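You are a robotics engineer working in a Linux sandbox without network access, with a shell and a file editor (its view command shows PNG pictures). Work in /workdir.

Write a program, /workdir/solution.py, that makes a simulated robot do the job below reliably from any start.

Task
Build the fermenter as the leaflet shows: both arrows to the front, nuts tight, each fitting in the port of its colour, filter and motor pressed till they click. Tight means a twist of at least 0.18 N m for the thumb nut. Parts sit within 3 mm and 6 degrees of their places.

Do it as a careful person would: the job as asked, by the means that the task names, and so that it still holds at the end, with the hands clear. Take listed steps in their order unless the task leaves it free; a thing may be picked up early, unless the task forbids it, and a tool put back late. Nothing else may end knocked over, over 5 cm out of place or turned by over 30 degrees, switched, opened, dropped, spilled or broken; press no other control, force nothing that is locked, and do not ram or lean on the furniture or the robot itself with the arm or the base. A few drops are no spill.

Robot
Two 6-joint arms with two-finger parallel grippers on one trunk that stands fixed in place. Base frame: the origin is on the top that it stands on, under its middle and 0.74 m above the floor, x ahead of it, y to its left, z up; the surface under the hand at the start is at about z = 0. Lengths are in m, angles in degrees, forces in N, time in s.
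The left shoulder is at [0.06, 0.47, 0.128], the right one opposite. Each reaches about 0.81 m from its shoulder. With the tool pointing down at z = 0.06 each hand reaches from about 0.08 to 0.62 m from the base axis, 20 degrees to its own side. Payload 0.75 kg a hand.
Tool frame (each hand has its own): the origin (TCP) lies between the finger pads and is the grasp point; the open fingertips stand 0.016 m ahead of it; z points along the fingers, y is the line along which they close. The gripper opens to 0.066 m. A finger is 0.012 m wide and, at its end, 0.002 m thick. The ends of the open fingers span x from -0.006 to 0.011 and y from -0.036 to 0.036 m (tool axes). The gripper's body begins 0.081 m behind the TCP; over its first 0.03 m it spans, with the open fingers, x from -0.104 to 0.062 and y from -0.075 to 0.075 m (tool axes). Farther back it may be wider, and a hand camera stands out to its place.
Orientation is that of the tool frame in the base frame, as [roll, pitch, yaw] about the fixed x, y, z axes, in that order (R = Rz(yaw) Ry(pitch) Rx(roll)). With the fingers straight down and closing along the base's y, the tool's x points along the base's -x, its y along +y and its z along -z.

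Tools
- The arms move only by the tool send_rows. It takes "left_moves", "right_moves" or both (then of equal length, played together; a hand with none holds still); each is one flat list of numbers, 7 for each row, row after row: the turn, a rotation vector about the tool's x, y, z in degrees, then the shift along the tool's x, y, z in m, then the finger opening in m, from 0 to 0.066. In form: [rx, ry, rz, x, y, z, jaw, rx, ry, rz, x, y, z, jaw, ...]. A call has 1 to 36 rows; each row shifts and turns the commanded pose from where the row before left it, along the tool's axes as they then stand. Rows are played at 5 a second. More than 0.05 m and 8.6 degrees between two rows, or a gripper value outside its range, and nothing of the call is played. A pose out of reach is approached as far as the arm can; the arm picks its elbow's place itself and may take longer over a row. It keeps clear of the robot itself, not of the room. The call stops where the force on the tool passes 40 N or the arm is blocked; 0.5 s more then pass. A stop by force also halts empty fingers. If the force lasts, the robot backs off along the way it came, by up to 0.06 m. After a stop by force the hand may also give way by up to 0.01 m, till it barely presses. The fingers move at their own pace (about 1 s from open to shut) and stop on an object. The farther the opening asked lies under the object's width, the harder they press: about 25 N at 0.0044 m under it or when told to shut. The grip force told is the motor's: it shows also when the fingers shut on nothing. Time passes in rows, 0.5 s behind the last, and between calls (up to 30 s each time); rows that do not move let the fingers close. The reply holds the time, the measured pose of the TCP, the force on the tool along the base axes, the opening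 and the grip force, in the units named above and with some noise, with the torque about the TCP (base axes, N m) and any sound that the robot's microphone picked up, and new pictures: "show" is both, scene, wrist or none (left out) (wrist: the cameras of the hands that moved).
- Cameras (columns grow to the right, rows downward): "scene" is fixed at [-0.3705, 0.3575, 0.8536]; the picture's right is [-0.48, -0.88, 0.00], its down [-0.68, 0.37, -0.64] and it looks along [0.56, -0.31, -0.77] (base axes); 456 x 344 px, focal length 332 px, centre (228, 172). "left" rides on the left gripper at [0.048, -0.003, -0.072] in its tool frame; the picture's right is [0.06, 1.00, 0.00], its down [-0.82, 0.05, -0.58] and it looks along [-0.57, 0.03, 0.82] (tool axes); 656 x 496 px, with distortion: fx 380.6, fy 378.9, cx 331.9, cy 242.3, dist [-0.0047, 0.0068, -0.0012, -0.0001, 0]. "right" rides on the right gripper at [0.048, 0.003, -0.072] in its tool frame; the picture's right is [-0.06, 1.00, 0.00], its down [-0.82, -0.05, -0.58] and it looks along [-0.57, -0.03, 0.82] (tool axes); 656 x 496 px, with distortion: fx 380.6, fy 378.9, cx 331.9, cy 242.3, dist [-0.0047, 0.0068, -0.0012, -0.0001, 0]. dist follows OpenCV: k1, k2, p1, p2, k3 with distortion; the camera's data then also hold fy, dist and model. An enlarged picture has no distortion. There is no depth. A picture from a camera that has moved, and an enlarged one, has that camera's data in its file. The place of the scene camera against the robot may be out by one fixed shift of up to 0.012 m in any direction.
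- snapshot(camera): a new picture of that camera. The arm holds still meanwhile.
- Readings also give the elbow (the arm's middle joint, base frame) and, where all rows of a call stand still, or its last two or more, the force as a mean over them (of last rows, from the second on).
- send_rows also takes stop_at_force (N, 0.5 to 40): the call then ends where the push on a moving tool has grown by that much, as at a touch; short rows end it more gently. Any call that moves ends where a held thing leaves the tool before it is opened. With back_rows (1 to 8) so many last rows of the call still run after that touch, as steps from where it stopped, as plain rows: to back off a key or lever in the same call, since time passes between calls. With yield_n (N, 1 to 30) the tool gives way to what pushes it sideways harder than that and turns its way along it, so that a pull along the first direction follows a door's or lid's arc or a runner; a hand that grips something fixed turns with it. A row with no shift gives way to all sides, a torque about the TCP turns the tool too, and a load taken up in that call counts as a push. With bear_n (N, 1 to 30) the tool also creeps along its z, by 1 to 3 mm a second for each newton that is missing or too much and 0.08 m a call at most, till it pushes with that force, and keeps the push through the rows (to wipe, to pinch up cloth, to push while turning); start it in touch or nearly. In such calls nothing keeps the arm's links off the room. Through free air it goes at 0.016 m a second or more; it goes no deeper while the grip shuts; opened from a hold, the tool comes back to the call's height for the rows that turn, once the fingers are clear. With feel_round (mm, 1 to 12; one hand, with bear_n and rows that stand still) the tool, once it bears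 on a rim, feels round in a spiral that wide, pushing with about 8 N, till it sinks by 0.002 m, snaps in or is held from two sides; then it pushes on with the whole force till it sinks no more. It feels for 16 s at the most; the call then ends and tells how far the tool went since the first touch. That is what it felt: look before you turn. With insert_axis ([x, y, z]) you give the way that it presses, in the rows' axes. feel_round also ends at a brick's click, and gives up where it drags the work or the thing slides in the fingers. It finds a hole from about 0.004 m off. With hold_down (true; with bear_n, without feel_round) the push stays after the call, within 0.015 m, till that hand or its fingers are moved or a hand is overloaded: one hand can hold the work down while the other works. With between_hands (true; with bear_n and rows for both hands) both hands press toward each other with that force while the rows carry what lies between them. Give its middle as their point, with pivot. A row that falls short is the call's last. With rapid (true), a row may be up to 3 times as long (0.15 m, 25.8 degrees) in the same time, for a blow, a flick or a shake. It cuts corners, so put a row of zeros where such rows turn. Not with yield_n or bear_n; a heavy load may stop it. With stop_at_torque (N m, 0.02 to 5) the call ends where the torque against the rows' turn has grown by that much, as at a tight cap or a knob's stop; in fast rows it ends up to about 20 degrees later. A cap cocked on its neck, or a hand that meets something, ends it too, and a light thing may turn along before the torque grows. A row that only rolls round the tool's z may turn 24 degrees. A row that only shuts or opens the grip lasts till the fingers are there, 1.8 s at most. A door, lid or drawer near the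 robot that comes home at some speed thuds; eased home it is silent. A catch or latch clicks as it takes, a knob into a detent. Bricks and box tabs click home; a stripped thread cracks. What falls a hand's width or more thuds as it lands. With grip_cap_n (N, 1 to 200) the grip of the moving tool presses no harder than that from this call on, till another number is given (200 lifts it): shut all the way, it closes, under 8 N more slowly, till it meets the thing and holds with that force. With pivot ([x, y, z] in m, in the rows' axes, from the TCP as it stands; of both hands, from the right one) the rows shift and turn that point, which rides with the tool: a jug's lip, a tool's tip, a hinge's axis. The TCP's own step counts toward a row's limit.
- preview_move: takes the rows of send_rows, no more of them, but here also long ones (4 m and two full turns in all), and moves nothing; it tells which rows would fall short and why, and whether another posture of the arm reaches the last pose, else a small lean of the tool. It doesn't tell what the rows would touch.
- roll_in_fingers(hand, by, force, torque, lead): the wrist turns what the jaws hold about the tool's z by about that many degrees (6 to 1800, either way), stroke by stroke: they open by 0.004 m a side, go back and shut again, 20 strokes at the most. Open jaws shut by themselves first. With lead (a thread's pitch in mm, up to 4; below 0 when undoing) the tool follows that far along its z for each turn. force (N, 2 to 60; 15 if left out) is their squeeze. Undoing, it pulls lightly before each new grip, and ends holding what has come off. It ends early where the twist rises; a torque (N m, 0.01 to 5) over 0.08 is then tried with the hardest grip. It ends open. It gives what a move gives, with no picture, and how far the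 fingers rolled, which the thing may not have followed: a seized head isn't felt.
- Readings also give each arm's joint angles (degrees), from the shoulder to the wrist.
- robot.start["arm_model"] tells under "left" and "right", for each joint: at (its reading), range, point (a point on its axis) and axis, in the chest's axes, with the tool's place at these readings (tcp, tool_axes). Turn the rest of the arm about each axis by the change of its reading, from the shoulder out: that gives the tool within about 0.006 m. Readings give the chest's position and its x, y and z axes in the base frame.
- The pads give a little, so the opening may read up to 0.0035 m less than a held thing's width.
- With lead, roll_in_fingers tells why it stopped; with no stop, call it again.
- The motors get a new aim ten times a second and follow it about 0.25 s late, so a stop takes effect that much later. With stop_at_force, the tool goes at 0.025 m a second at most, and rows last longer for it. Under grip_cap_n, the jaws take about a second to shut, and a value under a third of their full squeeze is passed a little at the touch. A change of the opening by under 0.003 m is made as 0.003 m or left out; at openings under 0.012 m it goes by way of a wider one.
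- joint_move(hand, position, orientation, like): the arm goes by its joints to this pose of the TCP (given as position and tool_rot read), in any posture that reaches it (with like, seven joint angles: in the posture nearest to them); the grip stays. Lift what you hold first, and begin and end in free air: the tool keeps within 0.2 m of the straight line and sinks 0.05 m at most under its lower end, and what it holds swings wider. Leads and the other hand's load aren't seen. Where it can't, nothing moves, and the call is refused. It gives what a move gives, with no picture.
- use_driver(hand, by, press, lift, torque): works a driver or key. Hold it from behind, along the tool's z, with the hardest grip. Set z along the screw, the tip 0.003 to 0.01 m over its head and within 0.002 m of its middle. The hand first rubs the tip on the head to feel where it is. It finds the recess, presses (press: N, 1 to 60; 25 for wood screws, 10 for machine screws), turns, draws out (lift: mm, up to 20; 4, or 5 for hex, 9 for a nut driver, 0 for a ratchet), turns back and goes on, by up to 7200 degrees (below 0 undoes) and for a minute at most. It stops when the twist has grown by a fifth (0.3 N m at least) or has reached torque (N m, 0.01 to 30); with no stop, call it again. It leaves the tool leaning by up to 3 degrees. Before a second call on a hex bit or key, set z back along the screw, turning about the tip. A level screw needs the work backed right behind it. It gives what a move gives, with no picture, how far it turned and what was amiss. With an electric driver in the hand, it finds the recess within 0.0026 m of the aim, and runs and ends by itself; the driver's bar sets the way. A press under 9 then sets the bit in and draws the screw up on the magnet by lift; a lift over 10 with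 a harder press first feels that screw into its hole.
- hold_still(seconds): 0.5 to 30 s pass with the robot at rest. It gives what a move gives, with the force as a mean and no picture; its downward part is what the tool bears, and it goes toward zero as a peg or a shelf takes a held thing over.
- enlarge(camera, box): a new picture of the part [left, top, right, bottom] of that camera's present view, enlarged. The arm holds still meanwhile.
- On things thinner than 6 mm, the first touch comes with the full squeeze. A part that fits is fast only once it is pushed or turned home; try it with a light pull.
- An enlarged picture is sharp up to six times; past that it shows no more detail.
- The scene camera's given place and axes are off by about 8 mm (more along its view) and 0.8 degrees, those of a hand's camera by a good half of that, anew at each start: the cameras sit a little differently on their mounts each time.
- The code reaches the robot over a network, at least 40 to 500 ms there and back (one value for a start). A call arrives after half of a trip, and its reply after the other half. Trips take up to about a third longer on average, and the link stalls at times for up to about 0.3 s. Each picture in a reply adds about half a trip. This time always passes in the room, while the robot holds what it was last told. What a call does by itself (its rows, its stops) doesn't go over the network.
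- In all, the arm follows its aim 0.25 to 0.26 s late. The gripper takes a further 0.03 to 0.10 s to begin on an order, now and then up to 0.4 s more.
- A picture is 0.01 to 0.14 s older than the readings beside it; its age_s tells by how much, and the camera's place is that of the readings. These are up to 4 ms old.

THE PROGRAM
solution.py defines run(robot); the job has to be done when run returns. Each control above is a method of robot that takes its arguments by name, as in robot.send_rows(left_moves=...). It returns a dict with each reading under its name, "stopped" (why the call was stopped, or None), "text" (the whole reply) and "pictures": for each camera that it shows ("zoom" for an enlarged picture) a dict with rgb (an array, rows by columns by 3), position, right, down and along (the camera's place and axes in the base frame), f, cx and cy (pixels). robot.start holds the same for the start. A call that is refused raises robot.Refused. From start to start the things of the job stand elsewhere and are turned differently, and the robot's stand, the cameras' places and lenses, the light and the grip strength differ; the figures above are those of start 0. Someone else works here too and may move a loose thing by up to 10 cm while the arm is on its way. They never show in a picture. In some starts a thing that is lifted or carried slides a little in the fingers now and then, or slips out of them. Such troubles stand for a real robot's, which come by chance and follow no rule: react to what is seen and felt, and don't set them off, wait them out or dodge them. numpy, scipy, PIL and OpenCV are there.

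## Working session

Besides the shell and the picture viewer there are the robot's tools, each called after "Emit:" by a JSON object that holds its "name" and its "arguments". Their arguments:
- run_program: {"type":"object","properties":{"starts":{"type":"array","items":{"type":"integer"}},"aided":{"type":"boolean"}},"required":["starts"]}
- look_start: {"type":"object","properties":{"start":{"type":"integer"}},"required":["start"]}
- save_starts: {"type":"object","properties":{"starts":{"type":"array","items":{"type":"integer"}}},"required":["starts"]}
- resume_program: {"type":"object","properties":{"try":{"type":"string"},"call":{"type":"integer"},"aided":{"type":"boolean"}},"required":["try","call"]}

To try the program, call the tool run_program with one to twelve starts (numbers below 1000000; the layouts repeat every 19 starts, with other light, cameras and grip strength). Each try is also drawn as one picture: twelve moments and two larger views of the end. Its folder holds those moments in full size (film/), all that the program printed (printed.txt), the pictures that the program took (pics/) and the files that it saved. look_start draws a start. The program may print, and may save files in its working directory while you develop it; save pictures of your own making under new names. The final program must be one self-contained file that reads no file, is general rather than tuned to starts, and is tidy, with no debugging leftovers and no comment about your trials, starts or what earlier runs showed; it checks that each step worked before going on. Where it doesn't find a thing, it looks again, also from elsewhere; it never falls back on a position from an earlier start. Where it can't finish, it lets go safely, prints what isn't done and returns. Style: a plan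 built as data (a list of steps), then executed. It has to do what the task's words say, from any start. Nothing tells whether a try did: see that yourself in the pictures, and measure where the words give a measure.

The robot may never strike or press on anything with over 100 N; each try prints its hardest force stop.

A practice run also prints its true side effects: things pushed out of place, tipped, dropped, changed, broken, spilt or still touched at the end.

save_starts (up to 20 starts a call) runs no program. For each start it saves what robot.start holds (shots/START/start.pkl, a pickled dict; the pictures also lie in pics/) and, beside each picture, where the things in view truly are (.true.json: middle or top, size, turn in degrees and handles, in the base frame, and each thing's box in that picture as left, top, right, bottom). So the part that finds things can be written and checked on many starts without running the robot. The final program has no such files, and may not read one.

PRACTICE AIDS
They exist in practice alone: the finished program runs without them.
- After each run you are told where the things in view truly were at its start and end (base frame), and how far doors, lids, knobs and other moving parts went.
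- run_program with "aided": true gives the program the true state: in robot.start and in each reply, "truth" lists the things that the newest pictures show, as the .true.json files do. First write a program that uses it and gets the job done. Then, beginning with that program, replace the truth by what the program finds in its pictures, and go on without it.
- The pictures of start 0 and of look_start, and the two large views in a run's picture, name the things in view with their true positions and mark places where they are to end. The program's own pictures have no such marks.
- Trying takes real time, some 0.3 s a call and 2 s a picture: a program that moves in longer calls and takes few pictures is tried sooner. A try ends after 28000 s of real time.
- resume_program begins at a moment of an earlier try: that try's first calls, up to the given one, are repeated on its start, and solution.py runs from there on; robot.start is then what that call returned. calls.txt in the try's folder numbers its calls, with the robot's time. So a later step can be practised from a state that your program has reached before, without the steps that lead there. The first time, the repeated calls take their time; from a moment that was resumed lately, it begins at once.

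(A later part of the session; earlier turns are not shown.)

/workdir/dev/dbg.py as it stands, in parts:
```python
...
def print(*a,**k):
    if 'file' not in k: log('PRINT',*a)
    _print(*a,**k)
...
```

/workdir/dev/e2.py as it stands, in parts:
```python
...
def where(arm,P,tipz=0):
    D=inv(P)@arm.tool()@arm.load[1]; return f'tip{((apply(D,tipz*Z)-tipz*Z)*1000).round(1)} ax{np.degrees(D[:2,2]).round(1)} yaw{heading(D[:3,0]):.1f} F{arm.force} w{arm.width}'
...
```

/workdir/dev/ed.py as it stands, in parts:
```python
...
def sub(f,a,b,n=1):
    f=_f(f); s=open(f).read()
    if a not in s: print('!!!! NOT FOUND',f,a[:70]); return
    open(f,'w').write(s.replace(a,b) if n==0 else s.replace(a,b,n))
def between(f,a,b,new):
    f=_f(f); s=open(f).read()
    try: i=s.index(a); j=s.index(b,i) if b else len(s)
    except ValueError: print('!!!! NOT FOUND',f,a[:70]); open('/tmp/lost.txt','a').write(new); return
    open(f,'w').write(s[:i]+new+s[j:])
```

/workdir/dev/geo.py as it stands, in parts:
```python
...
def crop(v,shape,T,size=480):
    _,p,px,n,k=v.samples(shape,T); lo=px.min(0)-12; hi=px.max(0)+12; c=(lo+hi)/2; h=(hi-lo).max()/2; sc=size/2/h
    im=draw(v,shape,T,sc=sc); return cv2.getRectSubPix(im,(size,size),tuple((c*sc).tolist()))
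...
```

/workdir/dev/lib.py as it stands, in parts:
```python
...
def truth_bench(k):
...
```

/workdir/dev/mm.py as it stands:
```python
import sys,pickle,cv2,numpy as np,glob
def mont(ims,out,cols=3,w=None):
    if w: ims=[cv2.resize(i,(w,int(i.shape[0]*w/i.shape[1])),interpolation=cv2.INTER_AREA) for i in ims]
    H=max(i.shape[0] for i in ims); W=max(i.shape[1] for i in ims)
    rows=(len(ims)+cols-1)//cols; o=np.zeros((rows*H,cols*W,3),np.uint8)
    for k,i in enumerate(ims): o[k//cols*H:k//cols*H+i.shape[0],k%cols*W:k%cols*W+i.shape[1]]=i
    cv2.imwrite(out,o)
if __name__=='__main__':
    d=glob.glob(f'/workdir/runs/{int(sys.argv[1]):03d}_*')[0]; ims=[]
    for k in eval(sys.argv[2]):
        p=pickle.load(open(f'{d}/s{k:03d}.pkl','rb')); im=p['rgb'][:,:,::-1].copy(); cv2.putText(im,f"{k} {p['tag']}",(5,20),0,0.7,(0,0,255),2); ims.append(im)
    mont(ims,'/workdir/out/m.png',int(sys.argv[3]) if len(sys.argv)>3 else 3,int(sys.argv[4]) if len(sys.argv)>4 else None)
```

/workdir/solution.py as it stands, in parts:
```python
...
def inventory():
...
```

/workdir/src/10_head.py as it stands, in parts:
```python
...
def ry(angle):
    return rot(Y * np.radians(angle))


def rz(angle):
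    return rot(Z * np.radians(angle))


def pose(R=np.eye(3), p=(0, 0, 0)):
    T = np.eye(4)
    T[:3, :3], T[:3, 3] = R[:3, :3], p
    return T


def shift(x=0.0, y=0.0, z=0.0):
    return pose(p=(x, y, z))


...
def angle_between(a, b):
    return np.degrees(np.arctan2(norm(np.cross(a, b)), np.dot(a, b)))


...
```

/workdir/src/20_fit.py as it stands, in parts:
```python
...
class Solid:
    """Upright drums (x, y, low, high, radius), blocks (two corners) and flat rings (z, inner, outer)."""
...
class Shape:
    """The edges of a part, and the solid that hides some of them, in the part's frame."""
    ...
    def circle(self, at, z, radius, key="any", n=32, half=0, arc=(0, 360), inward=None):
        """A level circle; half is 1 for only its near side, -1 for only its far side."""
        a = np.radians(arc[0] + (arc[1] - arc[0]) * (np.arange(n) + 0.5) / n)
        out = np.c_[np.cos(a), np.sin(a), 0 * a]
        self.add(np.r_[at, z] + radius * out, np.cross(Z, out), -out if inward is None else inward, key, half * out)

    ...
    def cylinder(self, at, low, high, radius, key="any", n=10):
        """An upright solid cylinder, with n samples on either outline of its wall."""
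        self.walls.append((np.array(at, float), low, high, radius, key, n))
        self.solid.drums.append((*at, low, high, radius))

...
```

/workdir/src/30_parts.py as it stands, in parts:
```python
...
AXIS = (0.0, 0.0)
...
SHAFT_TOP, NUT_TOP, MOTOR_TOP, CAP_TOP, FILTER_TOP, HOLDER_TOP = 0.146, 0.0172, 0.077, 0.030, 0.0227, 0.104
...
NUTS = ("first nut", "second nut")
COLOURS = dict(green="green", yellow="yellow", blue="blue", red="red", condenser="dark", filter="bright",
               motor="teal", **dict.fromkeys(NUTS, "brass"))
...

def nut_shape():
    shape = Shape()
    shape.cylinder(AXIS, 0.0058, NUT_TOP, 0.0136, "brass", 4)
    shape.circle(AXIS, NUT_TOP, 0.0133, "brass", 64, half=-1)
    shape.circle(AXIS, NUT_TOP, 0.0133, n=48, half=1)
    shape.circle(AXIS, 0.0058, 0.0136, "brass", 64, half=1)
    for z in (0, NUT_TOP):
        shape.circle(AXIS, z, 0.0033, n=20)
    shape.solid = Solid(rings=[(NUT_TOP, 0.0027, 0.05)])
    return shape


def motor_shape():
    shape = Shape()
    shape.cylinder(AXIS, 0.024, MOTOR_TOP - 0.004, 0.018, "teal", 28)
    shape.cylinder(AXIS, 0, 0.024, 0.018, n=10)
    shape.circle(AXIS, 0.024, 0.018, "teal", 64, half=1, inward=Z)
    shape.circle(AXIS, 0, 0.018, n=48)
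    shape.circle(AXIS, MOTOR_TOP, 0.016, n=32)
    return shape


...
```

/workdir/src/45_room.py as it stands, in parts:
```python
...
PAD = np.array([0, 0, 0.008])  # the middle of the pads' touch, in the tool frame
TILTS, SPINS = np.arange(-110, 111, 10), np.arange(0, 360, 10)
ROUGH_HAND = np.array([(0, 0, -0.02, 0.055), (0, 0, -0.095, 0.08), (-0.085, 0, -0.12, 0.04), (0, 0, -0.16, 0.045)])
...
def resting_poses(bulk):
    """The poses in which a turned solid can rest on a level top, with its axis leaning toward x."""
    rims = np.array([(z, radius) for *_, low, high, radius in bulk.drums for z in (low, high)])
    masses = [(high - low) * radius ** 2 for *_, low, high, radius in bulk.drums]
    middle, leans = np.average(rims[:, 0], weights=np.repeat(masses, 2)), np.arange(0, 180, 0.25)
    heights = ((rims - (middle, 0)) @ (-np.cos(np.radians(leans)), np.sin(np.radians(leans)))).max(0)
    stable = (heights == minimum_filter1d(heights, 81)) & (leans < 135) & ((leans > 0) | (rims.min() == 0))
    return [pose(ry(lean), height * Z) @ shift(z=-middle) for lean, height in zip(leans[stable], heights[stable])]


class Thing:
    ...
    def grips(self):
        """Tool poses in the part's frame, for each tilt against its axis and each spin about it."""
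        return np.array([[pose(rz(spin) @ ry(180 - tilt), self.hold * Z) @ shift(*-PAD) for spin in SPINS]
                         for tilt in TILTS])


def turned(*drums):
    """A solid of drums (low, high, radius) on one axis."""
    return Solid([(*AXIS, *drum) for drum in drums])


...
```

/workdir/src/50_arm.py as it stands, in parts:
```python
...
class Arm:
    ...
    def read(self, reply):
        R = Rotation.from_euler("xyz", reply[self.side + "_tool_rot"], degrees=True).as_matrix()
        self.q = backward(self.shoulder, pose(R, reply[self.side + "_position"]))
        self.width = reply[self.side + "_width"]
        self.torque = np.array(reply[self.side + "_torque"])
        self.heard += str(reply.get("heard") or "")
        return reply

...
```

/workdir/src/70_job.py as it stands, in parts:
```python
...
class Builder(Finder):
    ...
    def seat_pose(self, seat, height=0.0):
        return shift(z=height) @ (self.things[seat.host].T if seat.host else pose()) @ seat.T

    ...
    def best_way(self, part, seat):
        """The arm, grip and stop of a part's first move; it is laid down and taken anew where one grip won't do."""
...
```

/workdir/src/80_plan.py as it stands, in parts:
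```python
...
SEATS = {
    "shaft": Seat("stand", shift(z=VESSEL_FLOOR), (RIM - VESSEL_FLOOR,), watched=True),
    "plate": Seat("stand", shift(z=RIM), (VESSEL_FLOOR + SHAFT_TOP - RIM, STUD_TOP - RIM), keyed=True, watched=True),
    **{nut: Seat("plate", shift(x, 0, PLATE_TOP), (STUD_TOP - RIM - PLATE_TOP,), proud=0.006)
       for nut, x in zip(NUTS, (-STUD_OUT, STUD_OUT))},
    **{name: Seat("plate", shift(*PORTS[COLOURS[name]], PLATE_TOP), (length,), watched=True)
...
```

View /workdir/out/m.png

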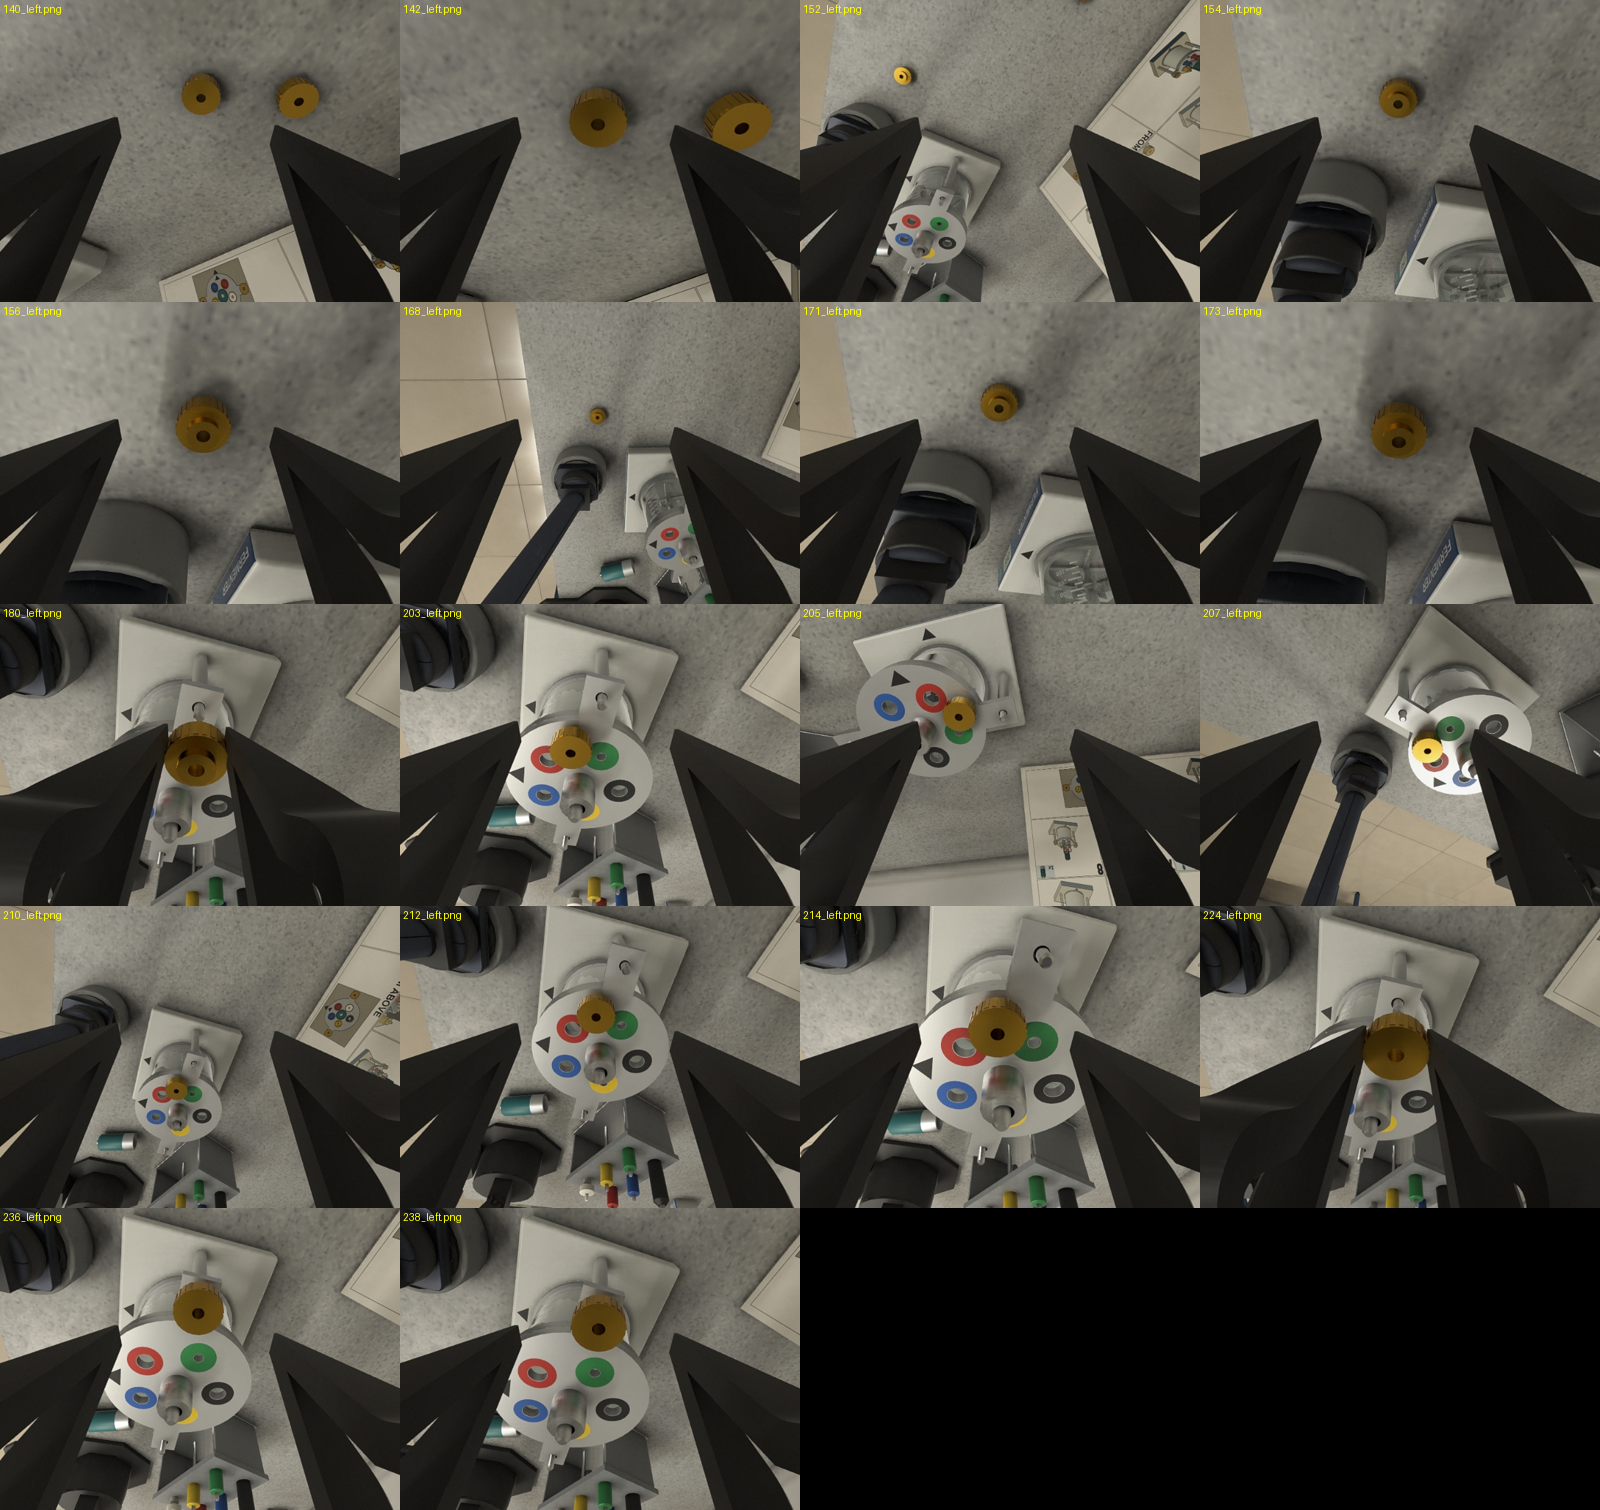

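```bash
cd /workdir && cp solution.py solution_044.py && cat dev/dbg.py && cat dev/drop.py && cat dev/ed.py && cat dev/lib.py && sed -n 1,60p dev/h2.py
```

```text
# ================================================================== DEV ONLY
import pickle, time, traceback, os
np.set_printoptions(linewidth=200, suppress=True)
class Spy:
    def __init__(s, robot):
        s._r = robot; s.start = robot.start; s.Refused = robot.Refused; s.n = 0; s.last_truth=[]; s.t=0; s.force={}
        s.f = open('calls.log', 'a'); s.eat(robot.start)
    def eat(s, r):
        if r.get('truth') is not None: s.last_truth = r['truth']
        s.t=r.get('time_s',s.t)
        for side in ('left','right'): s.force[side]=r.get(side+'_contact_force',s.force.get(side))
    def __getattr__(s, name):
        if name.startswith('__'): raise AttributeError(name)
        def f(**k):
            r = getattr(s._r, name)(**k); s.n += 1; s.eat(r)
            kk = {a: (len(b) // 7 if a.endswith('_moves') else b) for a, b in k.items()}
            side = k.get('hand') or k.get('camera') or ('left' if 'left_moves' in k else 'right')
            extra = [l for l in r['text'].split('\n') if not l.startswith(('left', 'right', 'chest', 'time_s','taken','stops so far')) and l.strip()]
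            print(s.n, name, kk, {a[len(side)+1:]: r[a] for a in r if a.startswith(side) and 'elbow' not in a and 'joint' not in a}, r['stopped'], extra, file=s.f, flush=True)
            if extra and name=='send_rows': log('  !!',side,str(extra)[:200])
            for cam, p in (r.get('pictures') or {}).items():
                s.pic = dict(p, truth=r.get('truth'), cam=k.get('camera'), n=s.n)
            return r
        return f
def log(*a):
    print(SPY.n, *a, file=open('log.txt', 'a'))
def fmt(T): return f"p{(T[:3,3]*1000).round(1)} ax{np.degrees(T[:2,2]).round(1)} yaw{heading(T[:3,0]):.1f}"
def dtw(A,B): return (twist(inv(A)@B)*[57.3,57.3,57.3,1e3,1e3,1e3]).round(1)
def patch(cls,name):
    def deco(f):
        old=getattr(cls,name); setattr(cls,name,lambda self,*a,**k: f(lambda *a2,**k2: old(self,*a2,**k2),self,*a,**k))
    return deco
@patch(Bench,'look')
def _(old, self, arm, *a, **k):
    v = old(arm, *a, **k); v.n = SPY.n; v.im = v.rgb[:, :, ::-1].copy(); v.truth=SPY.pic['truth']
    os.makedirs('v', exist_ok=True)
    e = cv2.morphologyEx(v.blind.astype(np.uint8), cv2.MORPH_GRADIENT, np.ones((2, 2))) > 0; v.im[e] = (255, 128, 0)
    cv2.putText(v.im, f"{v.n} {arm.side}", (5, 490), 0, 0.7, (0, 255, 255), 2)
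    cv2.imwrite(f'v/{v.n:04d}.jpg', v.im)
    p = dict(SPY.pic); p['rgb'] = cv2.imencode('.png', p['rgb'])[1]
    pickle.dump(dict(pic=p, side=arm.side, q=v.q, state=state_of(self)), open(f'v/{v.n:04d}.pkl', 'wb'))
    return v
def paint(v, shape, fit):
    if not hasattr(v, 'im'): return
    p, px, n, k = v.samples(shape, fit.T)
    if len(p) == 0: return
    off, st = nearest_edges(v, px, n, k, 1)
    for q, o, s in zip(px, off, st): cv2.circle(v.im, tuple(np.rint(q * 16).astype(int)), 14, (0, 255, 0) if abs(o) < .9 and s > .2 else (0, 0, 255), -1, cv2.LINE_AA, 4)
    cv2.imwrite(f'v/{v.n:04d}.jpg', v.im, [cv2.IMWRITE_JPEG_QUALITY, 90])
NAMES = {'stand': 'fermenter stand', 'holder': 'probe holder', 'leaflet': 'leaflet', 'shaft': 'stirrer shaft', 'plate': 'head plate', 'motor': 'stirrer motor',
         'first nut': 'thumb nut', 'second nut': 'thumb nut', 'yellow': 'temperature probe', 'blue': 'oxygen probe', 'red': 'acidity probe', 'green': 'air pipe', 'condenser': 'condenser', 'filter': 'air filter'}
def terr(thing,T,truth=None):
    c=apply(T,(thing.tip+thing.top)/2*Z) if thing.name not in('holder','stand') else None
    ts=[t for t in (truth or SPY.last_truth or []) if t['name']==NAMES[thing.name]]
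    if not ts: return ''
    if c is None: c=np.r_[T[:2,3],ts[0]['centre'][2]+T[2,3]]
    t=min(ts,key=lambda t:norm(c-t['centre']))
    return f"ERR{((c-t['centre'])*1000).round(1)} true{t['centre']} y{t['yaw']:.0f} t{t['tilt']}"
@patch(Bench,'fit')
def _(old, self, view, thing, T, *a, **k):
    f = old(view, thing, T, *a, **k)
    if not getattr(self,'quiet',0):
        paint(view, thing.shape, f)
        log('  fit', view.arm.side[0], thing.name, f'{f.hits}/{f.count}', fmt(view.place @ f.T), 'd', ((view.place @ f.T - T[0])[:3, 3] * 1000).round(1), terr(thing,view.place@f.T,view.truth))
    return f
@patch(Finder,'spot')
def _(old,self,view,thing):
    self.quiet=1; f=old(view,thing); self.quiet=0
    if f.good(0.55,40): paint(view,thing.shape,f)
    self.spots=getattr(self,'spots','')+f' {view.n}:{f.hits}/{f.count}'*(f.hits>0); return f
@patch(Finder,'locate')
def _(old,self,views,thing,*a,**k):
    self.spots=''; r=old(views,thing,*a,**k)
    log('  locate',thing.name,self.spots,*((fmt(thing.T),'mark',thing.mark,terr(thing,thing.T,[t for v in views for t in v.truth or []])) if r else ('NO',))); return r
@patch(Builder,'fit_in_hand')
def _(old,self,view,arm):
    G=arm.held; f=old(view,arm); paint(view,arm.part.shape,f); N=inv(arm.tool())@view.place@f.T
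    log('  hand',view.arm.side[0],arm.part.name,f'{f.hits}/{f.count}',dtw(shift(*PAD),N@inv(G)@shift(*PAD)),'ax',np.degrees((view.place@f.T)[:2,2]).round(1),terr(arm.part,view.place@f.T),'before',terr(arm.part,arm.tool()@G)[:22])
    return f
@patch(Builder,'best_way')
def _(old,self,part,*a):
    t=time.time(); w=old(part,*a)
    log(' way',part.name,fmt(self.seat_pose(w[2])),(w[2].host[:1] or 'T'),w[0].side,'tilt',round(np.degrees(np.arctan2(w[1][2,0],-w[1][2,2]))),f'{time.time()-t:.1f}s'); return w
GOAL=None
@patch(Builder,'lower')
def _(old,self,arm,goal,*a,**k):
    global GOAL
    GOAL=goal
    try: r=old(arm,goal,*a,**k)
    finally: GOAL=None
    log(' lowered',r); return r
@patch(Arm,'send')
def _(old,self,rows,**k):
    r=old(rows,**k)
    pickle.dump((SPY.n,self.side,self.aim,self.q,self.part and self.part.name,len(rows),GOAL is not None,SPY.force[self.side]),open('joints.pkl','ab'))
    if GOAL is not None and self.part:
        D=inv(GOAL)@self.tool()@self.held; tip=self.part.tip*Z
        log('   ',traceback.extract_stack()[-4].name[:3],f'tip{((apply(D,tip)-tip)*1000).round(1)} ax{np.degrees(D[:2,2]).round(1)} yaw{heading(D[:3,0]):.1f} F{SPY.force[self.side]} w{self.width}')
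    return r
@patch(Arm,'grip')
def _(old,self,jaw,**k):
    r=old(jaw,**k)
    if jaw==0 and k.get('grip_cap_n')!=15: log('  closed',self.width,r[self.side+'_grasp_force'])
    return r
@patch(Arm,'roll')
def _(old,self,a,**k):
    r=old(a,**k)
    if a>0: log('  roll',round(a,1),f'q5 {self.q[5]:.1f} tq {-self.torque@forward(self.shoulder,self.q)[:3,2]:.2f}',np.round(SPY.force[self.side]).astype(int),self.width,f'lag {(self.aim-self.q)[5]:.1f}',nutinfo(self))
    return r
def nutinfo(arm):
    ts=[t for t in SPY.last_truth or [] if t['name']=='thumb nut']; ps=[t for t in SPY.last_truth or [] if t['name']=='head plate']
    if not ts or not ps: return ''
    p=apply(arm.tool(),PAD); t=min(ts,key=lambda t:norm(p-t['centre']))
    return f"nut {t['yaw']} {((p-t['centre'])*1000).round(0)} plate {ps[0]['centre']} {ps[0]['yaw']}"
@patch(Arm,'press')
def _(old,self,F,*a,**k):
    r=old(F,*a,**k)
    if GOAL is None and F: log('  press',F,fmt(self.tool()@shift(*FINGERTIP)),SPY.force[self.side])
    return r
@patch(Arm,'settle')
def _(old,self,T,point,*a,**k):
    n=SPY.n; relax=self.relax; self.relax=lambda:(log('  !! blocked',(self.miss(T,point)*1000).round(1)),relax())
    try: old(T,point,*a,**k)
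    finally: del self.relax
def state_of(b):
    c=b.calibration; ms=c.models; simple=(int,float,bool,str,np.ndarray,type(None),tuple)
    return pickle.dumps(dict(things={n:{k:v for k,v in t.__dict__.items() if isinstance(v,simple) and k not in('hold','radius','tip','top')} for n,t in b.things.items()},
        stock=[t.name for t in b.stock], built=[t.name for t in b.built], arms=[dict({k:v for k,v in a.__dict__.items() if isinstance(v,simple)},part=a.part and a.part.name,model=a.model.__dict__) for a in b.arms],
        marks=c.marks,cov=c.covariance,sightings=[(ms.index(s[0]),*s[1:]) for s in c.sightings],fingers=[(ms.index(s[0]),*s[1:]) for s in c.finger_fits]))
def restore(b,blob):
    d=pickle.loads(blob); c=b.calibration
    for n,t in d['things'].items(): b.things[n].__dict__.update(t)
    b.built=[b.things[n] for n in d.get('built',['stand'])]; b.stock=[b.things[n] for n in d['stock']]; b.things['holder'].shape=holder_shape(d['stock'])
    for a,s in zip(b.arms,d['arms']):
        a.model.__dict__.update(s.pop('model')); a.__dict__.update(s); a.part=a.part and b.things[a.part]
    c.marks,c.covariance=d['marks'],d['cov']; c.sightings=[(c.models[s[0]],*s[1:]) for s in d['sightings']]; c.finger_fits=[(c.models[s[0]],*s[1:]) for s in d['fingers']]
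_perform=perform; _run=run; _print=print; RESUME=None; STOP=None
def print(*a,**k):
    if 'file' not in k: log('PRINT',*a)
    _print(*a,**k)
def perform(b,skill,name):
    global RESUME
    if RESUME:
        if (skill,name)!=RESUME[1]: return True
        n,blob=pickle.load(open(f'/workdir/runs/{RESUME[0]}/state/{skill}_{name}.pkl','rb')); restore(b,blob); SPY.n=n; RESUME=None
    if (skill,name)==STOP: raise StopIteration
    os.makedirs('state',exist_ok=True); pickle.dump((SPY.n,state_of(b)),open(f'state/{skill}_{name}.pkl','wb'))
    log('STEP',skill,name,f't={SPY.t:.0f} real={time.time()-T0:.0f}')
    return _perform(b,skill,name)
def run(robot):
    global SPY,T0
    SPY=Spy(robot); T0=time.time()
    if RESUME: SPY.start=pickle.load(open(f'/workdir/runs/{RESUME[0]}/start.pkl','rb'))
    pickle.dump(dict(SPY.start),open('start.pkl','wb'))
    try: _run(SPY)
    except StopIteration: pass
    except Exception: log(traceback.format_exc()[-1500:]); print('EXC')
    log('END',f't={SPY.t:.0f} real={time.time()-T0:.0f}')

DROPPED=set(); DROPS=['red','yellow','condenser','filter']; SKIP=['shaft','first nut','second nut','blue','motor']
@patch(Arm,'move')
def _(old,self,way,*a,**k):
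    if self.part and self.part.name in DROPS and self.part.name not in DROPPED and way[2]>0.03:
        DROPPED.add(self.part.name); rng=np.random.default_rng(int(abs(self.q.sum())*1e4))
        h=rng.uniform(0.025,0.06) if self.part.name!='yellow' else way[2]
        old(h*Z,0.008); log('PRINT DROP',self.part.name,round(h,3))
        if self.part.name=='yellow': old(rng.uniform(0.01,0.12)*Y,0.012)
        SPY.send_rows(**{self.side+'_moves':[0,0,0,0,0,0,self.width+0.02]*3+[0,0,0,0,0,-0.01,self.width+0.02]*2}); self.aim=backward(self.shoulder,forward(self.shoulder,self.aim)@shift(z=-0.02))
        self.grip(0); log('PRINT NOT DROPPED'); return old(way-h*Z,*a,**k)
    return old(way,*a,**k)
GONE=set()
@patch(Finder,'find')
def _(old,self,thing):
    if thing in GONE: raise Trouble('gone')
    try: old(thing)
    except Trouble: GONE.add(thing); raise
_perform2=perform
def perform(b,skill,name):
    if skill=='tighten' or name in SKIP: return True
    ok=_perform2(b,skill,name)
    if not ok and name not in('shaft','plate',None):
        log('PRINT FAILED',skill,name); b.things[name].lost=False; SKIP.append(name)
        try: b.free_hands()
        except Trouble: return False
        return True
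    return ok
import glob
def _f(f): return glob.glob(f'/workdir/src/{f}*')[0] if '/' not in f else '/workdir/'+f
def sub(f,a,b,n=1):
    f=_f(f); s=open(f).read()
    if a not in s: print('!!!! NOT FOUND',f,a[:70]); return
    open(f,'w').write(s.replace(a,b) if n==0 else s.replace(a,b,n))
def between(f,a,b,new):
    f=_f(f); s=open(f).read()
    try: i=s.index(a); j=s.index(b,i) if b else len(s)
    except ValueError: print('!!!! NOT FOUND',f,a[:70]); open('/tmp/lost.txt','a').write(new); return
    open(f,'w').write(s[:i]+new+s[j:])
import sys,pickle,glob,os,time
sys.path.insert(0,'/workdir/dev')
for f in sorted(glob.glob('/workdir/src/*.py')): exec(compile(open(f).read(),f,'exec'))
from mm import mont
np.set_printoptions(linewidth=200,suppress=True)
def load(d,k): return pickle.load(open(f'/workdir/runs/{d}/s{k:03d}.pkl','rb'))
def darkfingers(v):
    dark=(v.lab[...,0]<30).astype(np.uint8); n,l=cv2.connectedComponents(dark)
    m=np.isin(l,[x for x in (l[270,10],l[280,645],l[470,60],l[470,610]) if x>0]).astype(np.uint8)
    v.blind=cv2.dilate(m,np.ones((9,9)))>0
def draw(v,shape,T,im=None,sc=1):
    im=cv2.resize(v.rgb[:,:,::-1],None,fx=sc,fy=sc,interpolation=cv2.INTER_CUBIC) if im is None else im
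    p,px,n,k=v.samples(shape,T)
    if len(p)==0: return im
    off,st=nearest_edges(v,px,n,k,1)
    for q,o,s in zip(px,off,st): cv2.circle(im,tuple(np.rint(((q+.5)*sc-.5)*16).astype(int)),16,(0,255,0) if abs(o)<.9 and s>.2 else (0,0,255),-1,cv2.LINE_AA,4)
    return im
def crop(v,shape,T,size=480,text=None):
    p,px,n,k=v.samples(shape,T)
    if len(p)<2: px=np.array([[0,0],v.size])
    lo=px.min(0)-20; hi=px.max(0)+20; c=(lo+hi)/2; h=(hi-lo).max()/2; sc=size/2/h
    im=draw(v,shape,T,sc=sc); im=cv2.getRectSubPix(im,(size,size),tuple((c*sc).tolist()))
    if text: cv2.putText(im,text,(4,16),0,0.55,(255,0,255),2)
    return im
def truth(p,name):
    for t in p['truth']:
        if t['name']==name: return t
import types
def vload(run,n):
    d=pickle.load(open(sorted(glob.glob(f'/workdir/runs/{run}*'))[0]+f'/v/{n:04d}.pkl','rb')); p=d['pic']; p['rgb']=cv2.imdecode(p['rgb'],1)
    v=View(p); v.place=d['place']; v.q=d['q']; m=object.__new__(ArmModel); m.__dict__.update(d['model']); v.model=m
    v.blind=finger_mask(v,m.mount(),d['width']); v.d=d; v.truth=p['truth']; v.n=n; return v
_d=open('/workdir/dev/dbg.py').read()
for _a,_b in (('def fmt','def patch'),('NAMES =','@patch(Bench,\'fit\')'),('def state_of','_perform=')): exec(_d[_d.index(_a):_d.index(_b)])
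SPY=types.SimpleNamespace(last_truth=None)
def rdir(run): return sorted(glob.glob(f'/workdir/runs/{run}' + ('' if 'start' in run else '*')))[0]
def bench(run): return Builder(types.SimpleNamespace(start=pickle.load(open(rdir(run)+'/start.pkl','rb'))))
def vids(run): return [int(f[-8:-4]) for f in sorted(glob.glob(rdir(run)+'/v/*.pkl'))]
def vload(run,n,b=None,state=True):
    b=b or bench(run); d=pickle.load(open(rdir(run)+f'/v/{n:04d}.pkl','rb')); p=d['pic']; p['rgb']=cv2.imdecode(p['rgb'],1)
    s=pickle.loads(d['state'])
    if state: restore(b,d['state'])
    else:
        for a,x in zip(b.arms,s['arms']): a.q,a.width=x['q'],x['width']
    arm=b.arms[d['side']=='right']; b.robot.snapshot=lambda camera:{'pictures':{camera:p}}
    v=b.look(arm); v.truth=p['truth']; v.n=n; v.b=b; return v
import json
def truth_bench(k):
    b=Builder(types.SimpleNamespace(start=pickle.load(open(f'/workdir/shots/{k}/start.pkl','rb'))))
    ts={}
    for f in glob.glob(f'/workdir/shots/{k}/pics/*.true.json'):
        for t in json.load(open(f))['things']:
            if t not in ts.setdefault(t['name'],[]) and not any(o['centre']==t['centre'] for o in ts[t['name']]): ts[t['name']].append(t)
    for n,th in b.things.items():
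        if th in b.stock or NAMES[n] not in ts: continue
        t=ts[NAMES[n]][-(n=='second nut')]
        th.T=pose(rz(t['yaw']),(*t['centre'][:2],0))
        if n=='motor': th.T=pose(rz(t['yaw'])@ry(90),t['centre'])@shift(z=-0.0415)
    if b.things['stand'].T is None: b.things['stand'].T=pose(rz(-90),(0.168,-0.05,0))
    for p in b.stock: p.T=b.things['holder'].T@shift(*SLOTS[p.name],HOLDER_TOP)
    b.ts=ts
    for t in b.things.values(): t.lost=t.T is None
    return b
def show(c):
    for t,row in zip(TILTS,c):
        if np.isfinite(row).any(): print(f'{t:4d}',''.join('.' if not np.isfinite(x) else str(min(9,int(x))) for x in row))
def scatter(series,w=520,h=380,title=''):
    im=np.full((h,w,3),255,np.uint8); P=np.vstack([np.c_[x,y] for x,y in series]); lo,hi=np.percentile(P,0.1,0),np.percentile(P,99.9,0); pad=(hi-lo)*0.05+1e-9; lo-=pad; hi+=pad
    to=lambda p:np.c_[45+(p[:,0]-lo[0])/(hi-lo)[0]*(w-55),h-22-(p[:,1]-lo[1])/(hi-lo)[1]*(h-35)].astype(int)
    for k in (0,1):
        st=10**np.floor(np.log10((hi-lo)[k]/4)); st*=[m for m in(1,2,5,10) if (hi-lo)[k]/st/m<9][0]
        for v in np.arange(np.ceil(lo[k]/st)*st,hi[k],st):
            a,b=lo.copy(),hi.copy(); a[k]=b[k]=v; a,b=to(np.array([a,b])); cv2.line(im,a,b,(215,215,215))
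            cv2.putText(im,f'{round(v,6):g}',(a[0]-12,h-6) if k==0 else (2,a[1]+4),0,0.4,(0,0,0))
    for i,(x,y) in enumerate(series):
        c=cv2.cvtColor(np.uint8([[[i*47%180,255,200]]]),cv2.COLOR_HSV2BGR)[0,0].tolist()
        for p in to(np.c_[x,y]): cv2.circle(im,p,2,c,-1)
    cv2.putText(im,title,(60,12),0,0.45,(0,0,0)); return im
def joints(run):
    f=open(rdir(run)+'/joints.pkl','rb'); J=[]
    while True:
        try: J.append(pickle.load(f))
        except EOFError: return J
import re
def calls(run):
    """per send: n, side, aim, q, part, rows, lowering, tau, dq, daim"""
    C={int(l.split()[0]):l for l in open(rdir(run)+'/calls.log')}; out=[]; last={}
    for n,side,aim,q,part,rows,low,_ in joints(run):
        d=eval(re.search(r"\{'position.*?\}",C[n])[0]); F=np.array(d['contact_force']); p=forward(np.zeros(3),q)[:3,3]
        tau=-joint_twists(np.zeros(3),q).T@np.r_[np.array(d['torque'])+np.cross(p,F),F]
        l=last.get(side,(q,aim,tau)); last[side]=(q,aim,tau)
        out.append(types.SimpleNamespace(n=n,side=side,aim=aim,q=q,part=part,rows=rows,low=low,tau=tau,dq=q-l[0],daim=aim-l[1],dtau=tau-l[2],F=F,w=d['width'],lag=aim-q))
    return out
"""confirm scores for empty and filled seats"""
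exec(open('/workdir/dev/lib.py').read())
import collections
S=collections.defaultdict(list)
for d in sorted(sum([glob.glob(f'/workdir/runs/{p}*') for p in sys.argv[1].split(',')],[])):
    run=d.split('/')[-1]; b=bench(run); todo={}
    for l in open(d+'/log.txt'):
        m=re.match(r'(\d+)\s+fit (.) (plate|stand) (\d+)/(\d+)',l)
        if m and int(m[4])>50: todo[int(m[1])]=m[3]
    for n,host in todo.items():
        v=vload(run,n,b); H=b.things[host]
        if H not in b.built: continue
        f=b.fit(v,H,[H.T],0.0015,0.3,0.0015,0.1); v.place=H.T@inv(f.T)
        for name,seat in SEATS.items():
            p=b.things[name]
            if seat.host!=host or (name=='filter' and b.things['green'] not in b.built): continue
            T=b.seat_pose(seat,0 if p in b.built else seat.proud); there=p.T is not None and norm((p.T-T)[:3,3])<0.012
            f=b.fit(v,p,[T],0.001,1,0.003,1)
            S[name.split()[-1],there].append((f.share,f.hits,f.count,f'{run[-3:]}#{n}'))
for k,v in sorted(S.items()):
    ok=lambda x:(x[0]>=0.5 and x[1]>=18) or (x[0]>=0.7 and x[1]>=14)
    w=sorted([x for x in v if x[2]>=20],reverse=not k[1])
    print(k[0],'there' if k[1] else 'empty',f'pass {sum(map(ok,v))}/{len(v)} (seen {len(w)})',*[f'{x[1]}/{x[2]}@{x[3]}' for x in w[:4]])
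```

```bash
cd /workdir && python - <<'E'
from solution import *
np.set_printoptions(precision=4,suppress=True)
for n,t in inventory().items():
    print(n,[(round(float(np.degrees(np.arccos(a[2,2]))),1),a[:3,3].round(4).tolist()) for a in t.attitudes])
E
cat runs/043_start159/pics/156_left.json; ls runs/043_start159/pics | head -5; df -h /workdir | tail -1
python - <<'E'
from PIL import Image
import numpy as np
fs=[('156',(333,205)),('173',(325,212)),('154',(325,160)),('180',(320,245)),('142',(325,195)),('152',(168,124)),('168',(324,186)),('214',(323,195))]
M=Image.new('RGB',(1600,800))
for k,(n,(x,y)) in enumerate(fs):
    h=70 if n not in('152','168') else 30
    M.paste(Image.open(f'/workdir/runs/043_start159/pics/{n}_left.png').convert('RGB').crop((x-h,y-h,x+h,y+h)).resize((400,400),Image.BICUBIC),((k%4)*400,(k//4)*400))
M.save('/workdir/out/m.png')
E
```

```text
stand [(0.0, [0.0, 0.0, 0.0])]
holder [(0.0, [0.0, 0.0, 0.0])]
leaflet [(0.0, [0.0, 0.0, 0.0])]
shaft [(0.0, [0.0, 0.0, 0.0])]
plate [(0.0, [0.0, 0.0, 0.0])]
motor [(0.0, [0.0, 0.0, 0.0]), (90.0, [-0.0389, 0.0, 0.018])]
first nut [(0.0, [0.0, 0.0, 0.0]), (42.8, [-0.0071, 0.0, 0.0048]), (90.0, [-0.0105, 0.0, 0.0135])]
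second nut [(0.0, [0.0, 0.0, 0.0]), (42.8, [-0.0071, 0.0, 0.0048]), (90.0, [-0.0105, 0.0, 0.0135])]
red [(87.5, [0.0133, 0.0, 0.01])]
blue [(87.5, [0.0133, 0.0, 0.01])]
green [(90.0, [-0.003, 0.0, 0.01])]
yellow [(90.0, [-0.0051, 0.0, 0.01])]
filter [(0.0, [0.0, 0.0, 0.0]), (68.5, [-0.0142, 0.0, 0.0065]), (90.0, [-0.0153, 0.0, 0.0125]), (127.5, [-0.0121, 0.0, 0.0237])]
condenser [(90.0, [-0.0282, 0.0, 0.0114])]
{"position": [0.0235, 0.1749, 0.1149], "right": [0.9681, 0.2482, -0.0322], "down": [0.2229, -0.7965, 0.5621], "along": [0.1139, -0.5513, -0.8265], "f": 380.6, "cx": 331.9, "cy": 242.3, "fy": 378.9, "dist": [-0.0047, 0.0068, -0.0012, -0.0001, 0], "model": "radial", "age_s": 0.032}000_left.json
000_left.png
000_right.json
000_right.png
000_scene.json
/dev/vda        252G   10G   72G  13% /
```

View /workdir/out/m.png

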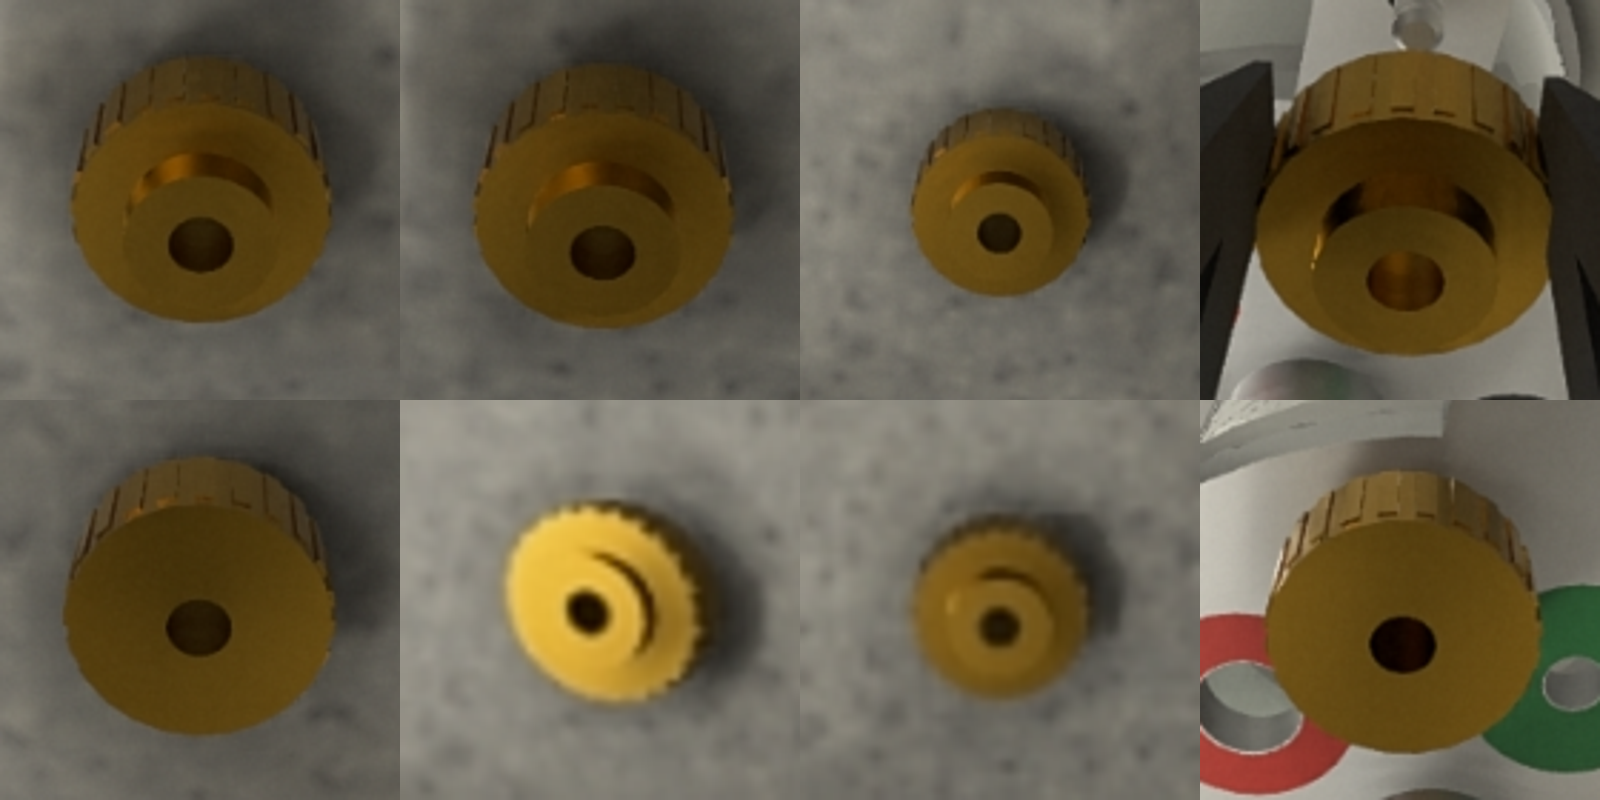

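```bash
cd /workdir && python - <<'E'
exec(open('/workdir/dev/ed.py').read())
between('30','def nut_shape','def motor_shape','''def nut_shape():
    shape, faces = Shape(), (0.0058, NUT_TOP)
    shape.cylinder(AXIS, *faces, 0.0136, "brass", 4)
    for z in faces:
        shape.circle(AXIS, z, 0.0133, "brass", 64, half=-1)
        shape.circle(AXIS, z, 0.0133, n=48, half=1)
    for z in (0, faces[0]):
        shape.circle(AXIS, z, 0.0074, n=24, half=1)
    for z in (0, NUT_TOP):
        shape.circle(AXIS, z, 0.0033, n=20)
    shape.solid = Solid(rings=[(z, 0.0027, 0.05) for z in faces])
    return shape


''')
sub('45','np.arange(-110, 111, 10)','np.arange(-150, 151, 10)')
between('45','    middle, leans =','    return [pose(ry(lean)','''    middle, leans = np.average(rims[:, 0], weights=np.repeat(masses, 2)), np.linspace(0, 180, 721)
    heights = ((rims - (middle, 0)) @ (-np.cos(np.radians(leans)), np.sin(np.radians(leans)))).max(0)
    stable = heights == minimum_filter1d(heights, 81)
    stable[[0, -1]] = rims[np.argsort(rims[:, 0])[[0, -1]], 1] >= 0.007
''')
between('45','        return np.array([[pose(rz(spin) @ ry(180 - tilt), self.hold','def turned','''        holds = np.where(np.abs(TILTS) > 110, self.hold / 2, self.hold)
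        return np.array([[pose(rz(spin) @ ry(180 - tilt), hold * Z) @ shift(*-PAD) for spin in SPINS]
                         for tilt, hold in zip(TILTS, holds)])


''')
E
cat > dev/n1.py <<'E'
exec(open('/workdir/dev/lib.py').read())
for n,t in inventory().items():
    if n in COLOURS: print(n,[round(float(np.degrees(np.arccos(a[2,2]))),1) for a in t.attitudes],end='; ')
print()
ks=sorted(int(d.split('/')[-1]) for d in glob.glob('/workdir/shots/*'))[:19]
for k in ks:
    b=truth_bench(k); st=b.things['stand']; b.things['shaft'].T=st.T@SEATS['shaft'].T; b.things['plate'].T=st.T@SEATS['plate'].T
    name=NUTS[k%2]; p=b.things[name]
    if p.T is None: continue
    p.T=p.T@pose(ry(180),NUT_TOP*Z); out=[]; t=time.time()
    try:
        for _ in range(5):
            arm,take,stop=b.best_way(p,SEATS[name]); T0=p.T@take; p.T=b.seat_pose(stop)
            out.append(f"{arm.side[0]} tilt{np.degrees(np.arctan2(take[2,0],-take[2,2])):.0f} ({angle_between(T0[:3,2],-Z):.0f}) -> {stop.host or 'T'} {p.T[:2,3].round(2)} lean{angle_between(p.T[:3,2],Z):.0f}")
            if stop is SEATS[name]: break
    except Trouble as e: out.append(str(e))
    print(k,name[:3],' | '.join(out),f'{time.time()-t:.0f}s')
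E
python dev/n1.py
```

```text
motor [0.0, 90.0]; first nut [0.0, 42.8, 90.0, 180.0]; second nut [0.0, 42.8, 90.0, 180.0]; red [87.5]; blue [87.5]; green [90.0]; yellow [90.0]; filter [0.0, 68.5, 90.0, 127.5]; condenser [90.0]; 
0 fir l tilt-140 (40) -> T [0.07 0.18] lean90 | l tilt40 (50) -> plate [0.17 0.03] lean0 28s
1 sec l tilt-140 (40) -> T [0.25 0.21] lean90 | l tilt-50 (40) -> plate [ 0.17 -0.13] lean0 26s
2 fir l tilt-140 (40) -> T [0.09 0.18] lean90 | l tilt40 (50) -> plate [0.17 0.03] lean0 29s
3 sec l tilt-140 (40) -> T [0.13 0.18] lean90 | l tilt-50 (40) -> plate [ 0.17 -0.13] lean0 27s
4 fir l tilt-140 (40) -> T [0.07 0.18] lean90 | l tilt40 (50) -> plate [0.17 0.03] lean0 28s
5 sec l tilt-140 (40) -> T [0.23 0.26] lean90 | l tilt50 (40) -> plate [ 0.17 -0.03] lean0 25s
6 fir l tilt-140 (40) -> T [0.21 0.19] lean90 | l tilt40 (50) -> plate [0.17 0.03] lean0 28s
7 sec l tilt-140 (40) -> T [0.09 0.18] lean90 | l tilt-50 (40) -> plate [ 0.17 -0.13] lean0 26s
8 fir l tilt-140 (40) -> T [0.17 0.26] lean90 | l tilt50 (40) -> plate [0.17 0.13] lean0 25s
9 sec l tilt-140 (40) -> T [0.15 0.18] lean90 | l tilt-50 (40) -> plate [ 0.17 -0.13] lean0 26s
10 fir l tilt-140 (40) -> T [0.23 0.24] lean90 | l tilt60 (30) -> plate [0.17 0.13] lean0 25s
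11 sec l tilt-140 (40) -> T [0.05 0.16] lean90 | l tilt50 (40) -> plate [ 0.17 -0.13] lean0 26s
12 fir l tilt-140 (40) -> T [0.09 0.18] lean90 | l tilt40 (50) -> plate [0.17 0.03] lean0 24s
13 sec l tilt-140 (40) -> T [0.29 0.29] lean90 | l tilt-50 (40) -> plate [ 0.17 -0.13] lean0 24s
14 fir l tilt-140 (40) -> T [0.11 0.18] lean90 | l tilt40 (50) -> plate [0.17 0.03] lean0 28s
15 sec l tilt-140 (40) -> T [0.25 0.22] lean90 | l tilt50 (40) -> plate [ 0.17 -0.08] lean0 25s
16 fir l tilt-140 (40) -> T [0.21 0.19] lean90 | l tilt40 (50) -> plate [0.17 0.03] lean0 28s
17 sec l tilt-140 (40) -> T [0.05 0.18] lean90 | l tilt-50 (40) -> plate [ 0.17 -0.13] lean0 26s
18 fir l tilt-140 (40) -> T [0.07 0.18] lean90 | l tilt40 (50) -> plate [0.17 0.03] lean0 28s
```

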